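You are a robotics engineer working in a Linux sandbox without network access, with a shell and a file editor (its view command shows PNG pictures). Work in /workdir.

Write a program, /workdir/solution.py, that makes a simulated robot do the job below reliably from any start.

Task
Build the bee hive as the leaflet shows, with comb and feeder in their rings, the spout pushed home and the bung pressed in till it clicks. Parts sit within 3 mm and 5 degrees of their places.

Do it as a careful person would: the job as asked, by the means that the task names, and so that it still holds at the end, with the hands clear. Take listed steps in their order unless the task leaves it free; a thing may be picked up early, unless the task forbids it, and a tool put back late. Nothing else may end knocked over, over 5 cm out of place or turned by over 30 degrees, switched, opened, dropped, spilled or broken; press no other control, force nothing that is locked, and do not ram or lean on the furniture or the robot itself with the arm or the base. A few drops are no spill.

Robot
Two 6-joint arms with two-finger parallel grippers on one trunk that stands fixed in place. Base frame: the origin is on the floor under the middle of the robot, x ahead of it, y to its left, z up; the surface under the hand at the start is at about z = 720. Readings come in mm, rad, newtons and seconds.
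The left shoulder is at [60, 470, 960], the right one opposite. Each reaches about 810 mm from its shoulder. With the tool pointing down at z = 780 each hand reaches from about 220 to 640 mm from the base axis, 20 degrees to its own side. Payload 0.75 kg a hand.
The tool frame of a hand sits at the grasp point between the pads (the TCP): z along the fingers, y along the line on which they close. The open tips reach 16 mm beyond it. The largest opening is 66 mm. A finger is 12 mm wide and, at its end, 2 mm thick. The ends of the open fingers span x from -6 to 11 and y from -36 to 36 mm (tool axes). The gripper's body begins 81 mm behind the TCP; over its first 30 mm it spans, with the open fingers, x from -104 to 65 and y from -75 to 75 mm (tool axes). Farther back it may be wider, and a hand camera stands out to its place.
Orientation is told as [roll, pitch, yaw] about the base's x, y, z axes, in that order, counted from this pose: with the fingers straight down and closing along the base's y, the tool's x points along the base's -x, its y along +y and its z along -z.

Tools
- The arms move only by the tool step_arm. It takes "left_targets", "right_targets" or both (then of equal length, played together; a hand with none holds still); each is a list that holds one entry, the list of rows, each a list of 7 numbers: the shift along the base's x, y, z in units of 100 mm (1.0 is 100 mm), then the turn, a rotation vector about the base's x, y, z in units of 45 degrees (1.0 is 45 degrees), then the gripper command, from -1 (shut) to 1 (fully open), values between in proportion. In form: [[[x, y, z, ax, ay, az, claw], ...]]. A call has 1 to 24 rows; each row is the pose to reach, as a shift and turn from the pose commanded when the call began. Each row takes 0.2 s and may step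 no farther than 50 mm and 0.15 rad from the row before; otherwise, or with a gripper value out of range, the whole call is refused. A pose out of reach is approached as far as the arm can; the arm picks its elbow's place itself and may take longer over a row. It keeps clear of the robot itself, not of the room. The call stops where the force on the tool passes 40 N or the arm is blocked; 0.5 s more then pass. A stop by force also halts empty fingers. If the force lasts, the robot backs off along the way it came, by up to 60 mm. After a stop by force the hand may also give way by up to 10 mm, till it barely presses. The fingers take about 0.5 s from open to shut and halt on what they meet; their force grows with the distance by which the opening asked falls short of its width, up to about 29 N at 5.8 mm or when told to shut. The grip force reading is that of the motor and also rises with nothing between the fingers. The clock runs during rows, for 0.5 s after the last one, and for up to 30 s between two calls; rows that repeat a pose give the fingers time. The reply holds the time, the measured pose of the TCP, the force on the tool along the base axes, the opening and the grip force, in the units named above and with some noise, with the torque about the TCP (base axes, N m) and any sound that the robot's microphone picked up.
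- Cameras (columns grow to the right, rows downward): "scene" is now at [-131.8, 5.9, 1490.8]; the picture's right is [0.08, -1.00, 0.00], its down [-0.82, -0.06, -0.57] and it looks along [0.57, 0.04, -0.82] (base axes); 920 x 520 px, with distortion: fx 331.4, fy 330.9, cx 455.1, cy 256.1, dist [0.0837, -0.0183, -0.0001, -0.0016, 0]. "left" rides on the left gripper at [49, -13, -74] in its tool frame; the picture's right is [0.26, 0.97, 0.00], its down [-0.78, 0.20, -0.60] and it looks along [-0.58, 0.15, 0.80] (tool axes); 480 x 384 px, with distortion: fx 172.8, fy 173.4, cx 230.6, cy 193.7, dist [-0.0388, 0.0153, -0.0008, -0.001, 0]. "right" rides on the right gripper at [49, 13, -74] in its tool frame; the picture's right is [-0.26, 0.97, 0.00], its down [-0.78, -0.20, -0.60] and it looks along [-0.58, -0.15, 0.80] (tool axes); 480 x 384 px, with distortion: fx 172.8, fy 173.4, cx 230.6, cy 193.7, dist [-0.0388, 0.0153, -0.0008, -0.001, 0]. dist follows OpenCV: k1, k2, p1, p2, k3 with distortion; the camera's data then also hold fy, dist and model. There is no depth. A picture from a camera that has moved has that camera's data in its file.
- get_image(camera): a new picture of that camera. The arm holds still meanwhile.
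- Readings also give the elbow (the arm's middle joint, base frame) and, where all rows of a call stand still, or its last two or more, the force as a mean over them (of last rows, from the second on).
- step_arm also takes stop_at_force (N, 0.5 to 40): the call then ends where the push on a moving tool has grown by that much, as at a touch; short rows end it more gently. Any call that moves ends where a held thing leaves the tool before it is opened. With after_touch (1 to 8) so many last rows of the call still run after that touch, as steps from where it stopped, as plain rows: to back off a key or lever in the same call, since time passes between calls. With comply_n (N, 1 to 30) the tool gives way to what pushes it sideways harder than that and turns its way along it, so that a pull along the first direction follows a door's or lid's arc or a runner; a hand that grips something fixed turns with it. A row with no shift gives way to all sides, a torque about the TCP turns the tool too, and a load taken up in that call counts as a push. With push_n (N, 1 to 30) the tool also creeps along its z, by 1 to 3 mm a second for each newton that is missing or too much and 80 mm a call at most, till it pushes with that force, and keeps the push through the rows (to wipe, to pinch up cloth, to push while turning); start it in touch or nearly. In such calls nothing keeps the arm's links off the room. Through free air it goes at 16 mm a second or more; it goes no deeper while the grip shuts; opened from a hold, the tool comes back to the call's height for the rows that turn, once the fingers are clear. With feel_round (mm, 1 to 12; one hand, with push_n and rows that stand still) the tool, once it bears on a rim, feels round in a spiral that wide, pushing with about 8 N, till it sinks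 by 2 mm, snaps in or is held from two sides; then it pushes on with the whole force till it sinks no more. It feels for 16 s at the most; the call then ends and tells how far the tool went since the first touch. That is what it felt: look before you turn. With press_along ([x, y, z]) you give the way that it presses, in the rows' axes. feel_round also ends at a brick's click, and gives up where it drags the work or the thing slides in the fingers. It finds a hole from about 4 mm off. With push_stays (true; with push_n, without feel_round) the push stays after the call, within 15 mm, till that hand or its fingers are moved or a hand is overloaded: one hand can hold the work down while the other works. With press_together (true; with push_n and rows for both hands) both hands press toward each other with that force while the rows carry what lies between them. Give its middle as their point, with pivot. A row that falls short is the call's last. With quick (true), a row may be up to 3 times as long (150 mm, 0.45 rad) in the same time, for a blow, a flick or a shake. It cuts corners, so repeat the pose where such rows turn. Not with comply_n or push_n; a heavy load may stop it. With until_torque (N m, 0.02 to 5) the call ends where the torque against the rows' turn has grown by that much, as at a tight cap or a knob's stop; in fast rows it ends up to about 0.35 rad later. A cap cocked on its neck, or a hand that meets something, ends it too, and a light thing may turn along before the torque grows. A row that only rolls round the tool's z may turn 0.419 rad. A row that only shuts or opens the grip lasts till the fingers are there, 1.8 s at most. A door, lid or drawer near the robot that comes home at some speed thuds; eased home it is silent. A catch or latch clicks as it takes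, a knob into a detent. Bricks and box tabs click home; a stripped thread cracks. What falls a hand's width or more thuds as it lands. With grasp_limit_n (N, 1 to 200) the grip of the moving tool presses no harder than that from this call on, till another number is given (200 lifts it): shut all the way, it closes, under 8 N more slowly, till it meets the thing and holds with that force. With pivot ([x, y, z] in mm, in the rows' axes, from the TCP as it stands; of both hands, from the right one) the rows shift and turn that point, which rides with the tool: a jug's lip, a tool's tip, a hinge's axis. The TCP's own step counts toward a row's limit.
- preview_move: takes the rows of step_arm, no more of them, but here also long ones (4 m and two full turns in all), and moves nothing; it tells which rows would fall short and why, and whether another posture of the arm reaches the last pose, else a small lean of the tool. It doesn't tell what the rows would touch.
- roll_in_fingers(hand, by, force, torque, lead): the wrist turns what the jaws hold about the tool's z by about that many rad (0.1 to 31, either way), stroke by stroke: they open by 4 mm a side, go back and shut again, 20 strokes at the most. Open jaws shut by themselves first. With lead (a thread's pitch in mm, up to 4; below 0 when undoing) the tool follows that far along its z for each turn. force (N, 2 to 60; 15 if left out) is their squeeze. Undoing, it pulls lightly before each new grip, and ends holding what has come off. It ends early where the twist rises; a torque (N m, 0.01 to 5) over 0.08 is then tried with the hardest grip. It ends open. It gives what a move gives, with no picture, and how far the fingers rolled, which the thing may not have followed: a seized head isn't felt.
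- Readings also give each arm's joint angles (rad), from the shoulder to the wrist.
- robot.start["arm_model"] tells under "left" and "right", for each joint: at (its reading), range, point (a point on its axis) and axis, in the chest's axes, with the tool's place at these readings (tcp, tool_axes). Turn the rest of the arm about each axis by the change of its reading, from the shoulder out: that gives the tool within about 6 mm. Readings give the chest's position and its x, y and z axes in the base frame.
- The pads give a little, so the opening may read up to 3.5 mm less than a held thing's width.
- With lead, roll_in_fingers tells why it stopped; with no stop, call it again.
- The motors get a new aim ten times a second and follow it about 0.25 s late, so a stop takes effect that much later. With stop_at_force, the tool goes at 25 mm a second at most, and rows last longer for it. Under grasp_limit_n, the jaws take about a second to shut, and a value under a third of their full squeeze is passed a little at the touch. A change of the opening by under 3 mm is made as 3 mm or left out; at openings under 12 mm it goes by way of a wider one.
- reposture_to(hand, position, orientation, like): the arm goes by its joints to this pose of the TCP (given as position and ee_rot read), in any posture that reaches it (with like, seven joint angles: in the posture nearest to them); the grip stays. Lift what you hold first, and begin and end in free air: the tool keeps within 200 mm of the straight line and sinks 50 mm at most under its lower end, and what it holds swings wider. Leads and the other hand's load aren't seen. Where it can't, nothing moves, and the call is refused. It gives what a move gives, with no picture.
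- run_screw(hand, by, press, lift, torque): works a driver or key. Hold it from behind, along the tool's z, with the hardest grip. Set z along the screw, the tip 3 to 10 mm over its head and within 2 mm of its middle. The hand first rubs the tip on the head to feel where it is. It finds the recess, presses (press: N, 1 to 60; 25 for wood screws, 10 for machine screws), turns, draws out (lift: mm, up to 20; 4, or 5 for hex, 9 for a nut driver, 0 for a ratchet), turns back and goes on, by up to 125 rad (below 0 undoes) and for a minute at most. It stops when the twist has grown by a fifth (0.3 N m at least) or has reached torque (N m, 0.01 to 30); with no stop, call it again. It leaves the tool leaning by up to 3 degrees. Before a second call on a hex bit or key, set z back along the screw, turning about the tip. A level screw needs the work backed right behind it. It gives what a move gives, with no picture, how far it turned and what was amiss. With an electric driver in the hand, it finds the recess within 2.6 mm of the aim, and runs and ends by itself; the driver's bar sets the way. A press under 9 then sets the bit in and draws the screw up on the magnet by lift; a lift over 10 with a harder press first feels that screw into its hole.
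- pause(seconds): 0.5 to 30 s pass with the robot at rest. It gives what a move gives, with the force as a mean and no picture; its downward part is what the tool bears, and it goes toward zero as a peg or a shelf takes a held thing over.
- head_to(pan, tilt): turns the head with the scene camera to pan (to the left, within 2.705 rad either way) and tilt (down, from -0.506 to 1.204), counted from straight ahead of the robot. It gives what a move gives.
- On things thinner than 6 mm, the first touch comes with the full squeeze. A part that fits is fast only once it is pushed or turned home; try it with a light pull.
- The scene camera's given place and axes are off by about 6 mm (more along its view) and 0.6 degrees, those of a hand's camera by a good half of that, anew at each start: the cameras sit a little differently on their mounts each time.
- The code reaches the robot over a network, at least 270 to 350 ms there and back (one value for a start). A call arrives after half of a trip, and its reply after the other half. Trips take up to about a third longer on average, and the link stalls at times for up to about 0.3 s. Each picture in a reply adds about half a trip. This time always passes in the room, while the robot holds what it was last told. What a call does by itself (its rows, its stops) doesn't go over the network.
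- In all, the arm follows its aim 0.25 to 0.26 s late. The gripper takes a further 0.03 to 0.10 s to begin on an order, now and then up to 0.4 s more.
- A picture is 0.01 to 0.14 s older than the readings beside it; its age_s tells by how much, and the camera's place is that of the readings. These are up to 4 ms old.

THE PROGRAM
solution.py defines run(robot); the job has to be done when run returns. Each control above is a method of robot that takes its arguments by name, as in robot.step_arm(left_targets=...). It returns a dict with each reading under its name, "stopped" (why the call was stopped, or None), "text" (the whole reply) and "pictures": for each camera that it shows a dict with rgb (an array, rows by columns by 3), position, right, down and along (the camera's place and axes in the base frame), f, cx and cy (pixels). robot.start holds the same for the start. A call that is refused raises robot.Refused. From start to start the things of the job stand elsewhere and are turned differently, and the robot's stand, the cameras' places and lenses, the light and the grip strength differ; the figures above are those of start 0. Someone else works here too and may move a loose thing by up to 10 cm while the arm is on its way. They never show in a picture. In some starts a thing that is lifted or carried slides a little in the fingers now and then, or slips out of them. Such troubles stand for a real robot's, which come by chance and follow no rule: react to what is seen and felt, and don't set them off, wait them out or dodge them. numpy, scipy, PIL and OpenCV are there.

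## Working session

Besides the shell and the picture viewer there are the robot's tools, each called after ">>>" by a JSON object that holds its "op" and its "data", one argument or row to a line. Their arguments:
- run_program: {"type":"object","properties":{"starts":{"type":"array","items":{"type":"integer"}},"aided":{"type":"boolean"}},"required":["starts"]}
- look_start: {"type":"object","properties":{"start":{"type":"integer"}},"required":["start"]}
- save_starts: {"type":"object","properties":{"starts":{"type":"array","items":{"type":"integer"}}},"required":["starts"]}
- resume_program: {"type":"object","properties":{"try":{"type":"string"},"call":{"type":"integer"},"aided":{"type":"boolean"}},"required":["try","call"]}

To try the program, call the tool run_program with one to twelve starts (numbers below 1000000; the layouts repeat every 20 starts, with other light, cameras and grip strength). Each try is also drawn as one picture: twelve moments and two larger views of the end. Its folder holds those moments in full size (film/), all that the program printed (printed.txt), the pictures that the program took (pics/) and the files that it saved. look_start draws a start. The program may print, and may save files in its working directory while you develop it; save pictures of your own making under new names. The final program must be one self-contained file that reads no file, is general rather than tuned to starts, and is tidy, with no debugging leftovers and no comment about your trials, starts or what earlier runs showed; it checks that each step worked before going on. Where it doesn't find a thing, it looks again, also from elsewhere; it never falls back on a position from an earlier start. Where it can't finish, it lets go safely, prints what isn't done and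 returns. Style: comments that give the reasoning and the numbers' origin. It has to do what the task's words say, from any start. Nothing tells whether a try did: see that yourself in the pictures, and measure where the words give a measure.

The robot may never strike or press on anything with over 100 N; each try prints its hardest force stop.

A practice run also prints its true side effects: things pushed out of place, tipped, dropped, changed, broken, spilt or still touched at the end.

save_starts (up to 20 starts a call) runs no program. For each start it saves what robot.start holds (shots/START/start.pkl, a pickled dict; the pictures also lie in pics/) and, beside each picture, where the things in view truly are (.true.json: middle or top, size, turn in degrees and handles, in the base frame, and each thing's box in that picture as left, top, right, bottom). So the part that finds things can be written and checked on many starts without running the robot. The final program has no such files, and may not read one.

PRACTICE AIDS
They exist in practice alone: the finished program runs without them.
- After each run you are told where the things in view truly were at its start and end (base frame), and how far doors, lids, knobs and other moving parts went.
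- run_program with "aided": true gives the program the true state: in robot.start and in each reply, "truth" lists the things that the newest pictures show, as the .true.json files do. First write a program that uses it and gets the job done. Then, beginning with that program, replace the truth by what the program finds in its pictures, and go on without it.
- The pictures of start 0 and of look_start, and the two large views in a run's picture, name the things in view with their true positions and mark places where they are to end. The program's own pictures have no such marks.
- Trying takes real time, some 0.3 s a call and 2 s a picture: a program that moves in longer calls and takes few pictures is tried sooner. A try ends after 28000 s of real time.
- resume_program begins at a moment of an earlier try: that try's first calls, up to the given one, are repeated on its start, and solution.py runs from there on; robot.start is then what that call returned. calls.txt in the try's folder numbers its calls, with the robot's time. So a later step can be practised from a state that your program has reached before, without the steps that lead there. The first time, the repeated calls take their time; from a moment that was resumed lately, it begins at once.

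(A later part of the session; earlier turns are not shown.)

View /workdir/dev/v.png

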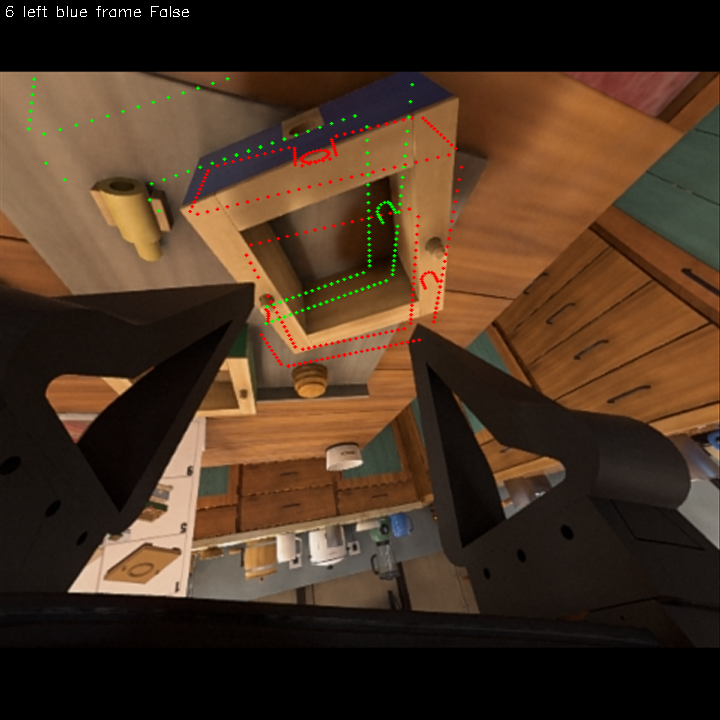

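```bash
cd /workdir/dev; cat > d2.py <<'E'
from lib import *
R=Run('010'); p=R.pic(6); e=R.tracks[-1]; w=R.world(e); name=e['name']; cam='left camera'; shape=SHAPES[name]; si=w.sight(p,name)
T,doubt=w.relative(cam,name)[0],w.doubt(cam,name)
centre=apply(T,shape.centre); about=adjoint(shift(*-shape.centre)); sigma=np.sqrt((about@doubt@about.T).diagonal()); print(sigma,centre)
reach=3*sigma[:3].max()*p.K[0,0]/norm(centre); print(reach)
for roll in (-6,-3,0,3,6):
  for depth in (-.08,-.04,0,.04,.08):
    s,T1=si.match(pose(rot(unit(centre)*roll*DEG),centre*depth)@T,40); s2,T2=si.match(T1,10)
    print(roll,depth,round(s,3),p.pixels(apply(T1,shape.centre)),round(s2,3),p.pixels(apply(T2,shape.centre)), si.fit(T2,4*doubt)[3])
cv2.imwrite('v.png',np.vstack([np.hstack([p.maps[DIRECTIONS+i]*255 for i in r]) for r in ((1,2),(3,0))]))
E
python3 d2.py
```

```text
[17.5  13.29  7.25  0.04  0.06  0.07] [ -4.85 -62.32 176.29]
48.515427940729396
-6 -0.08 0.15 [229.84 116.63] 0.086 [237.84 122.63] 0.27608246013461696
-6 -0.04 0.2 [226.84 116.63] 0.147 [228.84 116.63] 0.2923207387807781
-6 0 0.158 [223.84 113.63] 0.191 [226.84 117.63] 0.5326844800557182
-6 0.04 0.127 [219.84 112.63] 0.174 [226.84 119.63] 0.2636623015155238
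-6 0.08 0.113 [215.84 109.63] 0.137 [222.84 115.63] 0.2914678517382636
-3 -0.08 0.126 [223.84 118.63] 0.093 [223.84 116.63] 0.1881767048521215
-3 -0.04 0.128 [227.84 116.63] 0.111 [227.84 116.63] 0.28757898156847445
-3 0 0.121 [221.84 111.63] 0.14 [227.84 117.63] 0.669081020344714
-3 0.04 0.106 [219.84 108.63] 0.14 [226.84 118.63] 0.20692761074895805
-3 0.08 0.092 [218.84 105.63] 0.11 [228.84 112.63] 0.18468071951794238
0 -0.08 0.089 [227.84 111.63] 0.199 [230.84 114.63] 0.1725541422930944
0 -0.04 0.097 [223.84 109.63] 0.089 [225.84 114.63] 0.18667273454864924
0 0 0.098 [222.84 119.63] 0.093 [222.84 110.63] 0.1398136044798637
0 0.04 0.087 [217.84 117.63] 0.097 [226.84 120.63] 0.13603623022150205
0 0.08 0.082 [213.84 115.63] 0.081 [221.84 120.63] 0.10703390195952403
3 -0.08 0.08 [228.84 110.63] 0.062 [234.84 112.63] 0.1351628715263837
3 -0.04 0.072 [219.84 102.63] 0.069 [228.84 112.63] 0.13699025930232478
3 0 0.072 [230.84 119.63] 0.068 [228.84 117.63] 0.13801394413968002
3 0.04 0.077 [215.84 124.63] 0.065 [224.84 123.63] 0.1155295553390516
3 0.08 0.071 [211.84 121.63] 0.076 [218.84 126.63] 0.10970931103179843
6 -0.08 0.057 [211.84 104.63] 0.15 [221.84 110.63] 0.10760251410505557
6 -0.04 0.059 [218.84  99.63] 0.153 [226.84 108.63] 0.12396001086271545
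6 0 0.064 [217.84  95.63] 0.126 [227.84 105.63] 0.10058465142159229
6 0.04 0.06 [214.84 127.63] 0.056 [218.84 130.63] 0.12574783398683057
6 0.08 0.064 [226.84  92.63] 0.066 [233.84 100.63] 0.12547039035566201[ WARN:0@0.423] global loadsave.cpp:1063 imwrite_ Unsupported depth image for selected encoder is fallbacked to CV_8U.
```

```bash
cd /workdir; python3 - <<'E'
import re
p='src/c_vision.py'; s=open(p).read()
s=s.replace('''    def fit(self, T, doubt, reaches''','''    def hunt(self, T, doubt, reach):
        """The likeliest few poses within the doubt: random tries, ever closer round the best."""
        root, rng = np.linalg.cholesky(doubt), np.random.default_rng(0)
        centre, best = self.shape.centre, [T]
        for scale, reach in ((1, reach), (0.8, min(reach, 10)), (0.5, 5), (0.3, 3))[:2 + 2 * (reach > 8)]:
            tries = list(best)
            for seed in itertools.islice(itertools.cycle(best), 28):
                U = seed @ nudge(scale * root @ rng.standard_normal(6))
                tries.append(pose(aligning(apply(U, centre), apply(seed, centre))) @ U)
            best = [U for _, U in sorted((self.match(U, reach) for U in tries), key=first)[-4:]]
        return best

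    def fit(self, T, doubt, reaches''')
open(p,'w').write(s)
p='src/e_world.py'; s=open(p).read()
a=s.index("        if reach > 3:\n            rolls"); b=s.index("        if met < GOOD_FIT")
s=s[:a]+'''        starts = [T] + (sight.hunt(T, doubt + spread(0.1, 0.1), int(min(reach, 45))) if reach > 3 else [])
        T, information, pull, met = max((sight.fit(U, 4 * doubt + spread(0.5, 0.5)) for U in starts),
                                        key=lambda fit: fit[3] * min(1, 3 * sight.edges(fit[0])[1]))
'''+s[b:]
s=s.replace('''

def first(items):
    return items[0]
''','')
open(p,'w').write(s)
p='src/a_geom.py'; s=open(p).read()
s=s.replace('''def norm(v):''','''def first(items):
    return items[0]


def norm(v):''')
open(p,'w').write(s)
p='dev/wrap.py'; s=open(p).read()
s=s.replace("_spy(Sight, 'fit', lambda s, r, *a: _last.update(met=r[3], T=r[0], share=s.edges(r[0])[1]))","_spy(Sight, 'fit', lambda s, r, *a: r[3] >= _last.get('met', 0) and _last.update(met=r[3], T=r[0], share=s.edges(r[0])[1]))")
s=s.replace("note(traceback.format_exc()[-1500:])","note(traceback.format_exc()[-1500:] if not isinstance(sys.exc_info()[1], Setback) else 'END ' + str(sys.exc_info()[1]))").replace("import pickle,","import sys, pickle,")
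open(p,'w').write(s)
E
cd dev; time python3 rp.py 010 6 -f; cd ..; python3 dev/mk.py 4
```

```text
real	0m0.619s
user	0m0.872s
sys	0m0.057s
```

View /workdir/dev/v.png

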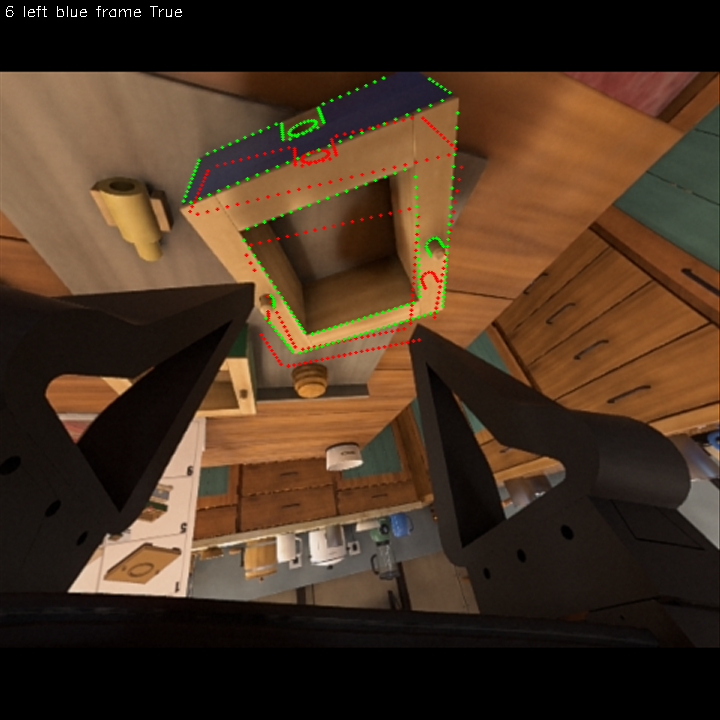

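```bash
cd /workdir/dev; cat > d2.py <<'E'
from lib import *
R=Run('010'); p=R.pic(6); e=R.tracks[-1]; w=R.world(e); name=e['name']; cam='left camera'; shape=SHAPES[name]; si=w.sight(p,name)
T,doubt=w.relative(cam,name)[0],w.doubt(cam,name)
ims=[]
for U in si.hunt(T,doubt,45):
    V,_,_,met=si.fit(U,4*doubt); V2,_,_,met2=si.fit(V,4*doubt,(4,3,2,2,1.5,1.5)); print(met,met2,twist(inv(T)@V),twist(inv(T)@V2))
ims=[overlay(p,[(si,x)],4)[:800,440:1280] for x in (V,V2)]
cv2.imwrite('v.png',np.hstack(ims))
E
python3 d2.py
```

```text
0.6673200701815725 0.6685597799612223 [ -2.85 -11.72  -7.88  -0.03  -0.03   0.11] [ -2.81 -11.72  -7.87  -0.03  -0.03   0.11]
0.6666348469573209 0.6683154597808584 [ -2.87 -11.73  -7.87  -0.03  -0.03   0.11] [ -2.81 -11.72  -7.87  -0.03  -0.03   0.11]
0.6667651011401763 0.6682017598670597 [ -2.86 -11.73  -7.87  -0.03  -0.03   0.11] [ -2.81 -11.72  -7.87  -0.03  -0.03   0.11]
0.6680285194908268 0.668197893261385 [ -2.85 -11.72  -7.88  -0.03  -0.03   0.11] [ -2.8  -11.72  -7.87  -0.03  -0.03   0.11]
```

View /workdir/dev/v.png

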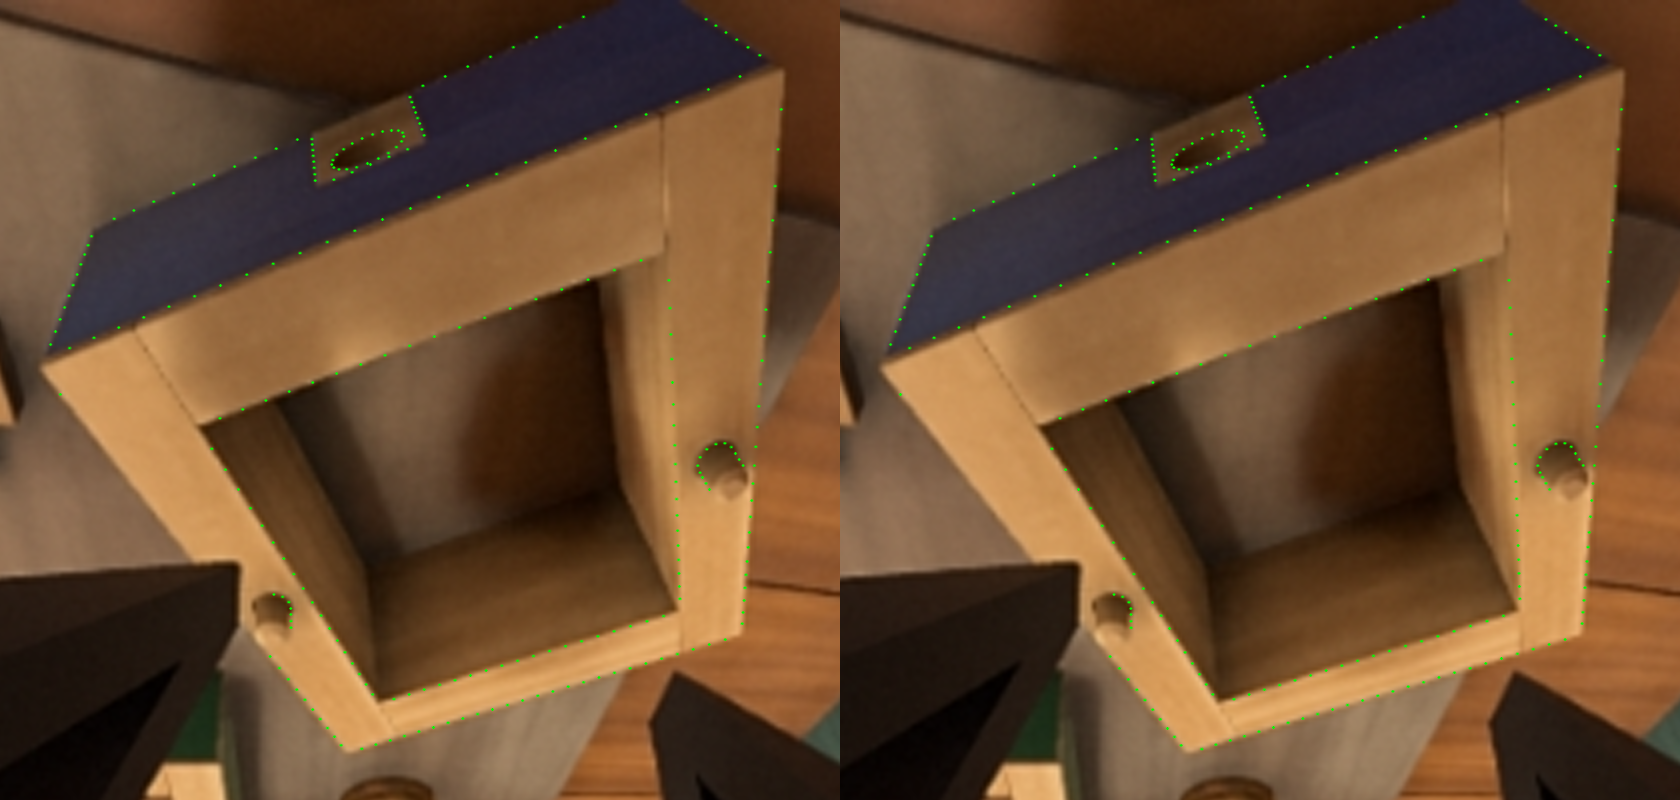

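>>> {"op": "run_program", "data": {
  "starts": [7]
}}

```text
start 7: the program ran to its end; ended at 132 s after 49 calls; force stops 0; side effects: none; picture: runs/011_start7/film.png
truly, at the start (base frame, mm): hive floor middle [507.0, -41.0, 738.0], turned 29.0 degrees; wax comb middle [603.0, 289.0, 744.0], turned 19.0 degrees; blue brood frame middle [395.0, 275.0, 763.0], turned -60.0 degrees; entrance spout middle [414.0, 150.0, 739.0], turned -87.0 degrees; green riser frame middle [576.0, 154.0, 756.0], turned -87.0 degrees; yellow honey frame middle [570.0, -235.0, 753.0], turned -90.0 degrees; yellow honey frame middle [412.0, -395.0, 753.0], turned -90.0 degrees; orange feeder middle [345.0, -194.0, 742.0], turned 92.0 degrees; hive lid middle [570.0, -395.0, 744.0], turned -90.0 degrees; cork bung middle [310.0, -392.0, 734.0], turned -150.0 degrees; honey board middle [495.0, -315.0, 735.0], turned -90.0 degrees; brood board middle [497.0, 230.0, 735.0], turned -87.0 degrees
truly, at the end (base frame, mm): hive floor middle [459.0, -22.0, 738.0], turned -36.0 degrees; wax comb middle [575.0, 336.0, 744.0], turned 18.0 degrees; blue brood frame middle [396.0, 276.0, 763.0], turned -60.0 degrees; entrance spout middle [414.0, 152.0, 739.0], turned -87.0 degrees; green riser frame middle [576.0, 155.0, 756.0], turned -87.0 degrees; yellow honey frame middle [570.0, -235.0, 753.0], turned -90.0 degrees; yellow honey frame middle [412.0, -395.0, 753.0], turned -90.0 degrees; orange feeder middle [345.0, -194.0, 742.0], turned 92.0 degrees; hive lid middle [570.0, -395.0, 744.0], turned -90.0 degrees; cork bung middle [310.0, -392.0, 734.0], turned -150.0 degrees; brood board middle [497.0, 231.0, 735.0], turned -87.0 degrees; honey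 board middle [495.0, -315.0, 735.0], turned -90.0 degrees; bee hive leaflet middle [810.0, -86.0, 853.0], turned -99.0 degrees
truly, parts that move: corn mill crank turns from 0 (shut) to 360 (open) degrees: -0 at the start, -0 to -0 on the way, -0 at the end
real 141 s, cpu 23 s, calls 49 | [49] END the floor has been moved
```

```bash
cd /workdir; cat $(ls -d runs/* | tail -1)/notes.txt | tail -n +26 | cut -c1-200
```

```text
[6]   track left blue frame ok met 0.66 share 0.90 chi 4 r [ -3.9 -12.2  -7.9] [-1.6 -1.7  6.3]
[8]   track left green frame ok met 0.61 share 0.93 chi 8 r [ 3.  10.9  0.5] [-0.1 -0.5  0.2]
[10]   track left floor ok met 0.56 share 0.91 chi 2 r [ 2.3  0.  -0.1] [-0.4  0.2  0.6]
[13]   track left comb FAIL met 0.13 share 1.00 chi -1 r [0. 0. 0.] [0. 0. 0.]
[13]   search left comb [(0.57, [581.0, 341.0]), (0.57, [582.0, 341.0])]
[13]   track left comb ok met 0.40 share 0.84 chi 4 r [-0.6 -1.1 -1.9] [-1.   0.1  0.4]
[16]   track left spout ok met 0.57 share 1.00 chi 18 r [-2.   3.2  0.5] [ 1.2 -2.8  0.5]
[19]   track right lid ok met 0.63 share 0.97 chi 1 r [1.8 5.6 1.9] [ 0.8 -0.9 -2.4]
[21]   track right first yellow frame ok met 0.60 share 0.93 chi 1 r [-1.5  1.6  0.1] [ 0.2 -0.2 -0.1]
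[23]   track right second yellow frame ok met 0.65 share 0.97 chi 1 r [ 1.6  0.9 -0.2] [-0.2  0.1 -0.4]
[25]   track right floor ok met 0.56 share 0.91 chi 4 r [-2.   0.9 -0.9] [ 0.2 -0.4  0.2]
[27]   track right feeder ok met 0.79 share 1.00 chi 6 r [ 0.3 -4.2  2.2] [-0.6  1.5  7.9]
[30]   track right bung ok met 0.45 share 1.00 chi 3 r [ 2.  -1.8 -2.1] [-0.1 -0.5  2.3]
[33] === step 1 clear_site t=95 cpu=15
[34] === step 2 lay_floor t=95 cpu=15
[34]   miss floor [-80.1  36.7  -0. ] 173.70
[34] drag right z [-0.06  0.34 -0.94] to [424. -34. 720.] 28.62 -101.65
[36]   track right floor ok met 0.54 share 0.45 chi 11 r [-2.6 -0.5  1.1] [ 0.1  0.7 -0.3]
[39]   settle right True [-0.1  0.3 -0.1]
[41]   settle right True [-1.   0.7  0.1]
[42] grip right (0, 200) 7.30 33.10
[45] grip right (30,) 30.40 0.10
[47]   track right floor FAIL met 0.16 share 0.60 chi -1 r [0. 0. 0.] [0. 0. 0.]
[47]   search right floor [(0.53, [466.0, -14.0]), (0.49, [464.0, -8.0])]
[47]   track right floor ok met 0.42 share 0.52 chi 4 r [-3.4 -4.2 -3.8] [ 4.2  0.1 -2.8]
[47]   miss floor [-61.3   5.    0.7] 73.75
[47] drag right z [-0.06 -0.34 -0.94] to [404. -47. 721.] 141.27 163.32
[49]   track right floor FAIL met 0.33 share 0.61 chi -1 r [0. 0. 0.] [0. 0. 0.]
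[49]   search right floor [(0.48, [470.0, -9.0]), (0.38, [481.0, -51.0])]
[49]   track right floor ok met 0.60 share 0.57 chi 2 r [ 2.5  2.1 -3.8] [-0.3  0.8 -3.2]
[49] SETBACK the floor has been moved
[49] END the floor has been moved
```

View /workdir/runs/011_start7/film.png

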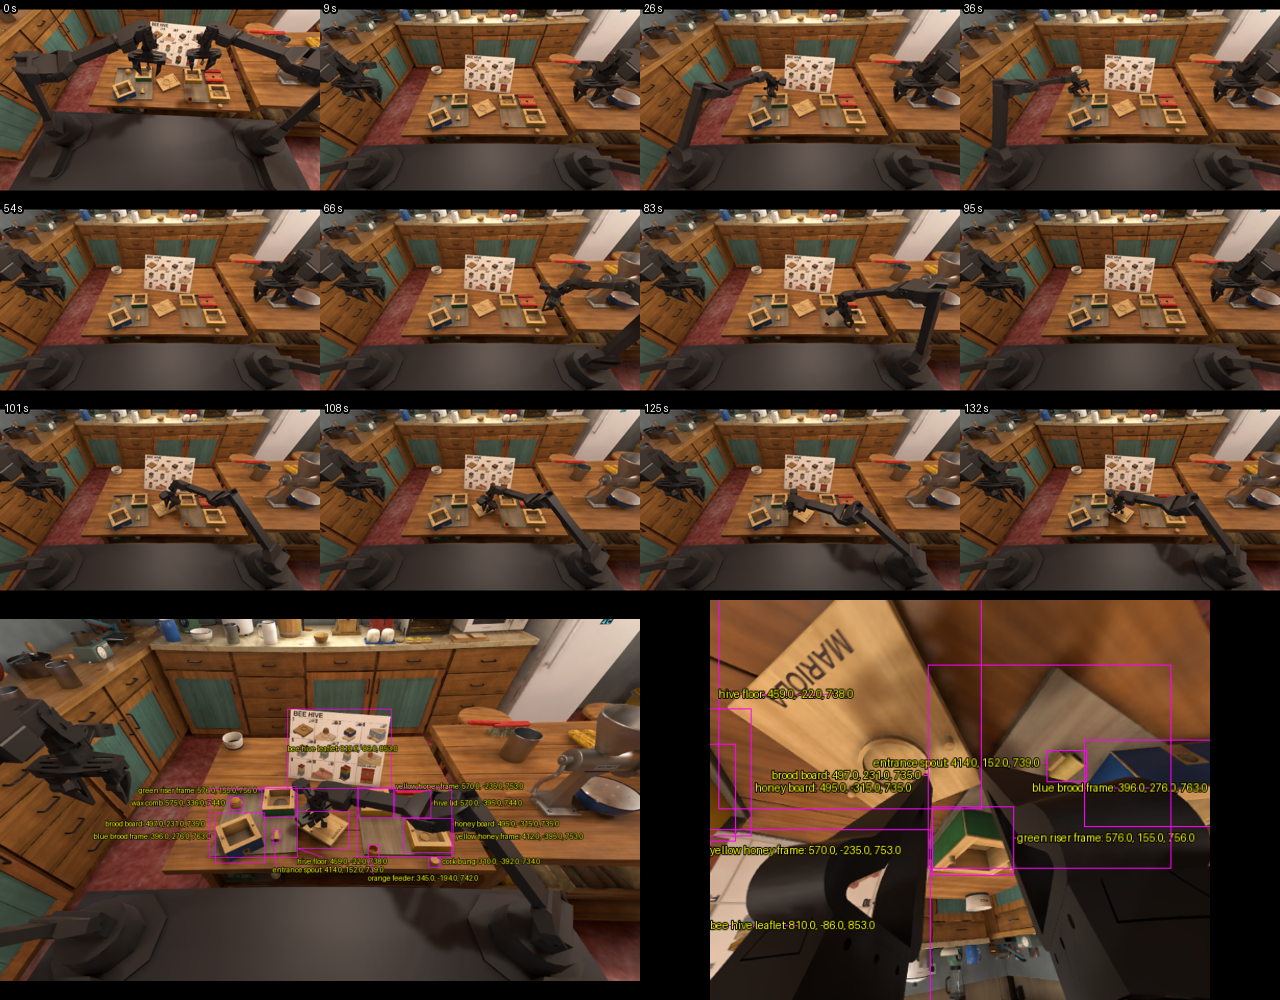

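```bash
cd /workdir/dev; python3 rp.py 011 36 47 49 -f
```

```text
(no output)
```

View /workdir/dev/v.png

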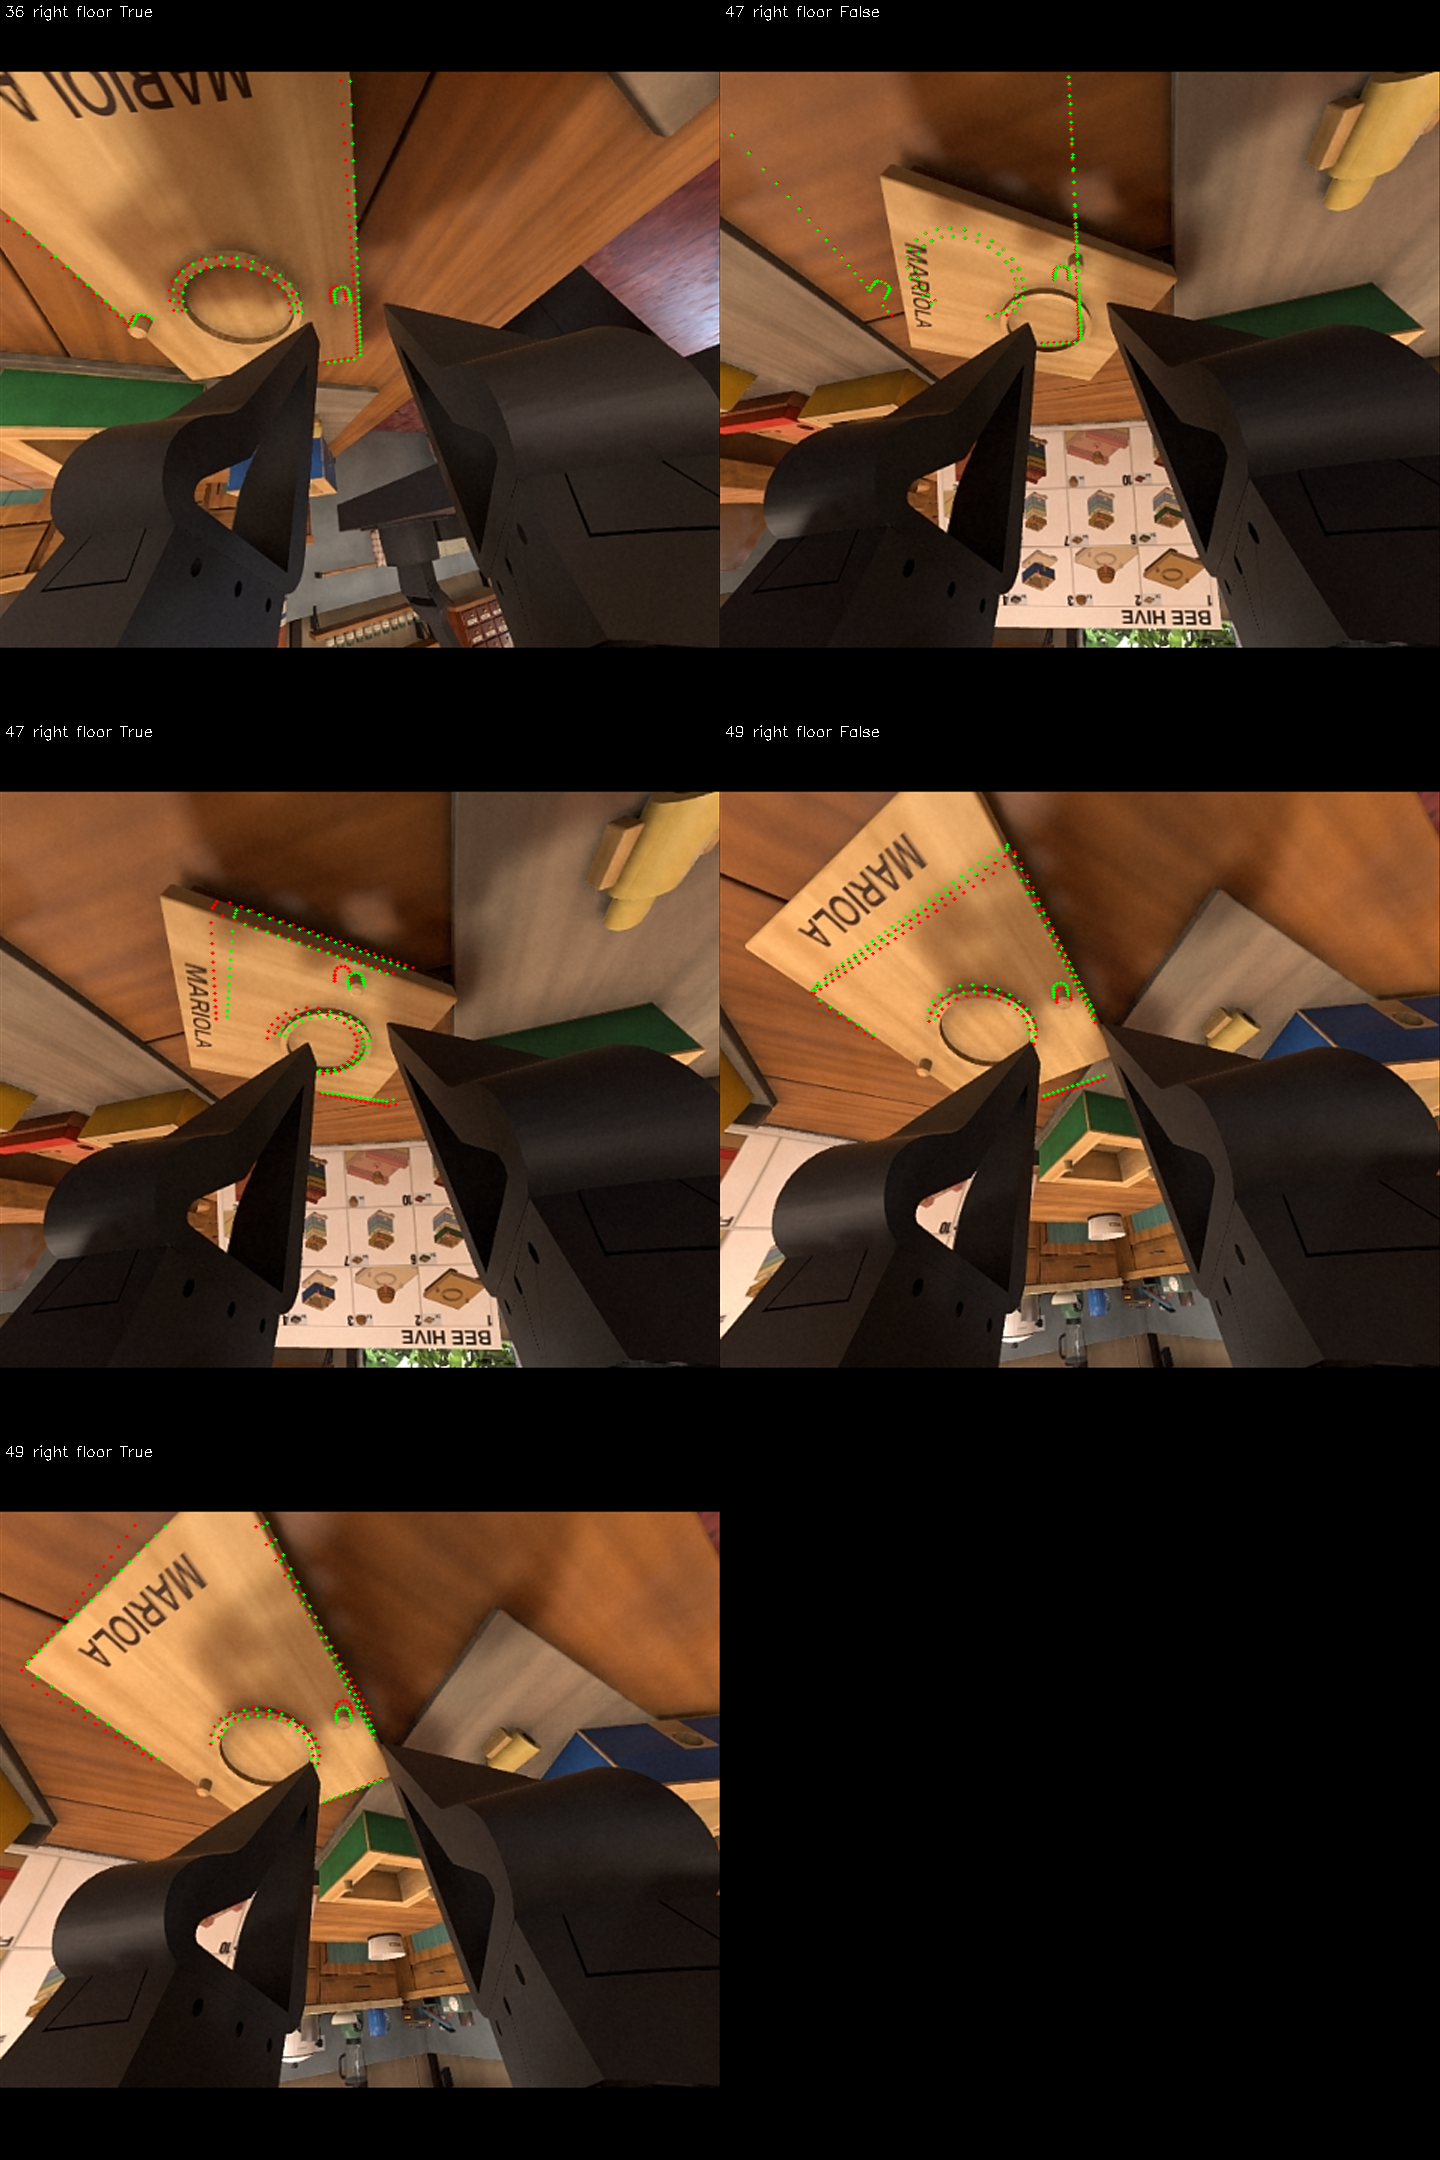

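```bash
cd /workdir; cat > dev/mk.py <<'E'
"""mk.py [last step] [run first-step] [exp.py]: builds solution.py with the dev wrapper"""
import sys,glob,pickle,base64,zlib
src=''.join(open(f).read() for f in sorted(glob.glob('/workdir/src/[a-z]_*.py')))
exp=open('/workdir/dev/'+sys.argv.pop()).read() if sys.argv[-1].endswith('.py') and len(sys.argv)>1 else ''
last=int(sys.argv[1]) if len(sys.argv)>1 else 99; first=0; state=''; call=0
if len(sys.argv)>2:
    first=int(sys.argv[3]); d=glob.glob(f'/workdir/runs/{sys.argv[2]}*')[0]
    e=[e for e in pickle.load(open(d+'/log.pkl','rb')) if e['kind']=='state' and e['step']==first][0]
    state=base64.b64encode(zlib.compress(e['state'])).decode(); call=e['n']; print('resume',d.split('/')[-1],'call',call)
open('/workdir/solution.py','w').write(src+exp+f'\nLAST={last}; FIRST={first}; CALL0={call}; STATE={state!r}\n'+open('/workdir/dev/wrap.py').read())
E
cat > dev/x1.py <<'E'

def tr(self,n='hive floor'):
    r=self.robot.get_image(camera='scene'); t=[t for t in r['truth'] if t['name']==n] if isinstance(r['truth'],list) else [t for t in r['truth']['things'] if t['name']==n]
    return [(np.round(x['centre'],1),x['yaw'],x['size']) for x in t]
def lay_floor(self):
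    world=self.world; side='right'; here=world.pose('floor')
    def best(choices,angle):
        o=[]
        for G in choices:
            M=here@shift(*SHAPES['floor'].centre); c=[M@turn(Z,a)@inv(M)@here for a in np.linspace(0,angle,5)]
            o.append((max(strain(inverse(side,T@G)) for T in c)+strain(inverse(side,here@G@shift(0,0,-55)))+2*(1+G[2,2]),G,c))
        return min(o,key=first)[1:]
    def go(G,c,up=0):
        for T in c[1:]:
            self.slide(side,shift(0,0,up)@T@G,25); note('want',heading(T[:3,0]),apply(T,SHAPES['floor'].centre),'got',tr(self),self.reply[side+'_wrist_force'],self.reply[side+'_ft_torque'],world.opening[side])
    G,c=best([grasp((x,0,FLOOR_H+10),a,l) for x in (-PEG_X,PEG_X) for a in (90,270) for l in (-20,-10,0,10,20)],-60)
    self.close_on(side,'floor',G,8); note(tr(self))
    go(G,c); go(G,c[::-2]); self.lift(side,10); note(tr(self)); self.picture(side); go(G,c[::2],10); go(G,c[::-2],10); self.slide(side,c[0]@G); self.grip(side,30); self.slide(side,world.pose(side)@shift(0,0,-60))
    world.loosen('floor',spread((6,6,0),(0,0,8))); self.spot(self.picture(side),'floor'); here=world.pose('floor')
    G,c=best([grasp((x,0,FLOOR_H+9),a,l) for x in (-42.4,42.4) for a in (90,270) for l in (-20,-10,0,10,20)],-60)
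    self.close_on(side,'floor',G,30); note(tr(self)); self.picture(side)
    go(G,c[::2]); go(G,c[::-2])
    raise KeyboardInterrupt
Job.lay_floor=lay_floor
E
python3 dev/mk.py 2 011 2 x1.py
```

```text
resume 011_start7 call 34
```

>>> {"op": "resume_program", "data": {
  "try": "011_start7",
  "call": 34,
  "aided": true
}}

```text
start 7: the program ran to its end; ended at 194 s after 67 calls; force stops 0; side effects: hive floor is still touched; picture: runs/012_start7/film.png
truly, at the start (base frame, mm): hive floor middle [507.0, -41.0, 738.0], turned 29.0 degrees; wax comb middle [603.0, 289.0, 744.0], turned 19.0 degrees; blue brood frame middle [395.0, 275.0, 763.0], turned -60.0 degrees; entrance spout middle [414.0, 150.0, 739.0], turned -87.0 degrees; green riser frame middle [576.0, 154.0, 756.0], turned -87.0 degrees; yellow honey frame middle [570.0, -235.0, 753.0], turned -90.0 degrees; yellow honey frame middle [412.0, -395.0, 753.0], turned -90.0 degrees; orange feeder middle [345.0, -194.0, 742.0], turned 92.0 degrees; hive lid middle [570.0, -395.0, 744.0], turned -90.0 degrees; cork bung middle [310.0, -392.0, 734.0], turned -150.0 degrees; honey board middle [495.0, -315.0, 735.0], turned -90.0 degrees; brood board middle [497.0, 230.0, 735.0], turned -87.0 degrees
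truly, at the end (base frame, mm): hive floor middle [491.0, -31.0, 738.0], turned 61.0 degrees; wax comb middle [574.0, 334.0, 744.0], turned 18.0 degrees; blue brood frame middle [395.0, 275.0, 763.0], turned -60.0 degrees; entrance spout middle [413.0, 150.0, 739.0], turned -87.0 degrees; green riser frame middle [576.0, 154.0, 756.0], turned -87.0 degrees; yellow honey frame middle [570.0, -235.0, 753.0], turned -90.0 degrees; yellow honey frame middle [412.0, -395.0, 753.0], turned -90.0 degrees; orange feeder middle [345.0, -194.0, 742.0], turned 92.0 degrees; hive lid middle [570.0, -395.0, 744.0], turned -90.0 degrees; cork bung middle [310.0, -392.0, 734.0], turned -150.0 degrees; honey board middle [495.0, -315.0, 735.0], turned -90.0 degrees; brood board middle [497.0, 230.0, 735.0], turned -87.0 degrees; bee hive leaflet middle [810.0, -86.0, 853.0], turned -99.0 degrees
truly, parts that move: corn mill crank turns from 0 (shut) to 360 (open) degrees: -0 at the start, -0 to -0 on the way, -0 at the end
real 150 s, cpu 2 s, calls 101 | [101] want 43.14 [507.27 -29.42 744.47] got [(array([491., -31., 738.]), 61.0, [125.0, 155.0, 37.0])] [-4.2, -0.5, 10.2] [0.05, 0.04, -0.36] 2.10
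```

```bash
cd /workdir; cat $(ls -d runs/* | tail -1)/notes.txt | cut -c1-250
```

```text
[34] === step 2 lay_floor t=96 cpu=0
[36]   track right floor ok met 0.53 share 0.50 chi 33 r [-2.  -1.8 -1.1] [-0.1 -1.8 -0.1]
[39]   settle right True [1.  1.1 1.7]
[46]   settle right False [-1.1  0.5  1. ]
[47] grip right (0, 200) 7.30 33.00
[48] [(array([507., -42., 738.]), 29.0, [125.0, 155.0, 37.0])]
[50] want 13.62 [512.12 -40.51 744.47] got [(array([515., -34., 738.]), 27.0, [125.0, 155.0, 37.0])] [2.0, -0.1, 4.9] [-0.06, 0.22, 0.08] 7.30
[52] want -1.38 [512.12 -40.51 744.47] got [(array([516., -20., 739.]), 19.0, [125.0, 155.0, 37.0])] [2.2, 0.1, 3.5] [-0.12, 0.22, 0.11] 7.30
[54] want -16.38 [512.12 -40.51 744.47] got [(array([523.,  -9., 738.]), 14.0, [125.0, 155.0, 37.0])] [-4.6, -7.4, 14.3] [-0.1, 0.2, 0.11] 7.30
[56] want -31.38 [512.12 -40.51 744.47] got [(array([526.,  -2., 738.]), 12.0, [125.0, 155.0, 37.0])] [-5.8, -10.0, 14.0] [0.03, 0.06, 0.09] 7.30
[58] want -1.38 [512.12 -40.51 744.47] got [(array([506., -13., 739.]), 17.0, [125.0, 155.0, 37.0])] [4.9, 5.6, 3.5] [0.03, -0.04, -0.1] 7.30
[60] want 28.62 [512.12 -40.51 744.47] got [(array([501., -33., 738.]), 20.0, [125.0, 155.0, 37.0])] [-3.3, 2.4, 10.9] [0.06, -0.01, -0.11] 7.30
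[62] [(array([500., -45., 738.]), 21.0, [125.0, 155.0, 37.0])]
[65] want -1.38 [512.12 -40.51 744.47] got [(array([515., -35., 738.]), 12.0, [125.0, 155.0, 37.0])] [4.0, 2.9, -0.5] [-0.13, 0.09, 0.08] 7.30
[67] want -31.38 [512.12 -40.51 744.47] got [(array([519., -27., 740.]), -13.0, [125.0, 155.0, 37.0])] [-5.2, -5.3, -1.7] [0.11, 0.12, 0.04] 7.30
[69] want -1.38 [512.12 -40.51 744.47] got [(array([509., -25., 742.]), 14.0, [125.0, 155.0, 37.0])] [4.2, 4.9, -5.6] [0.03, 0.13, -0.04] 7.30
[71] want 28.62 [512.12 -40.51 744.47] got [(array([507., -23., 750.]), 44.0, [125.0, 155.0, 37.0])] [0.3, 0.1, -2.6] [-0.12, 0.2, -0.02] 7.30
[73] grip right (30,) 30.40 0.00
[75]   track right floor ok met 0.57 share 0.61 chi 17 r [-0.4 13.2  0.9] [ 0.   0.9 14.7]
[77]   track right floor ok met 0.51 share 0.59 chi 5 r [-0.4  0.   0.8] [-0.   0.6 -0.1]
[83]   settle right True [ 0.7  1.2 -1.7]
[90]   settle right False [0.4 0.1 1.4]
[91] grip right (0, 200) 30.40 33.10
[92] [(array([503., -27., 738.]), 44.0, [125.0, 155.0, 37.0])]
[95] want 13.14 [507.27 -29.42 744.47] got [(array([498., -27., 738.]), 34.0, [125.0, 155.0, 37.0])] [3.9, 2.9, 4.1] [-0.07, 0.04, 0.34] 2.10
[97] want -16.86 [507.27 -29.42 744.47] got [(array([495., -23., 738.]), 4.0, [125.0, 155.0, 37.0])] [-4.4, -6.1, 10.8] [-0.13, 0.01, 0.3] 2.40
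[99] want 13.14 [507.27 -29.42 744.47] got [(array([492., -25., 738.]), 29.0, [125.0, 155.0, 37.0])] [-3.0, -1.6, 9.7] [-0.11, -0.02, -0.4] 2.10
[101] want 43.14 [507.27 -29.42 744.47] got [(array([491., -31., 738.]), 61.0, [125.0, 155.0, 37.0])] [-4.2, -0.5, 10.2] [0.05, 0.04, -0.36] 2.10
```

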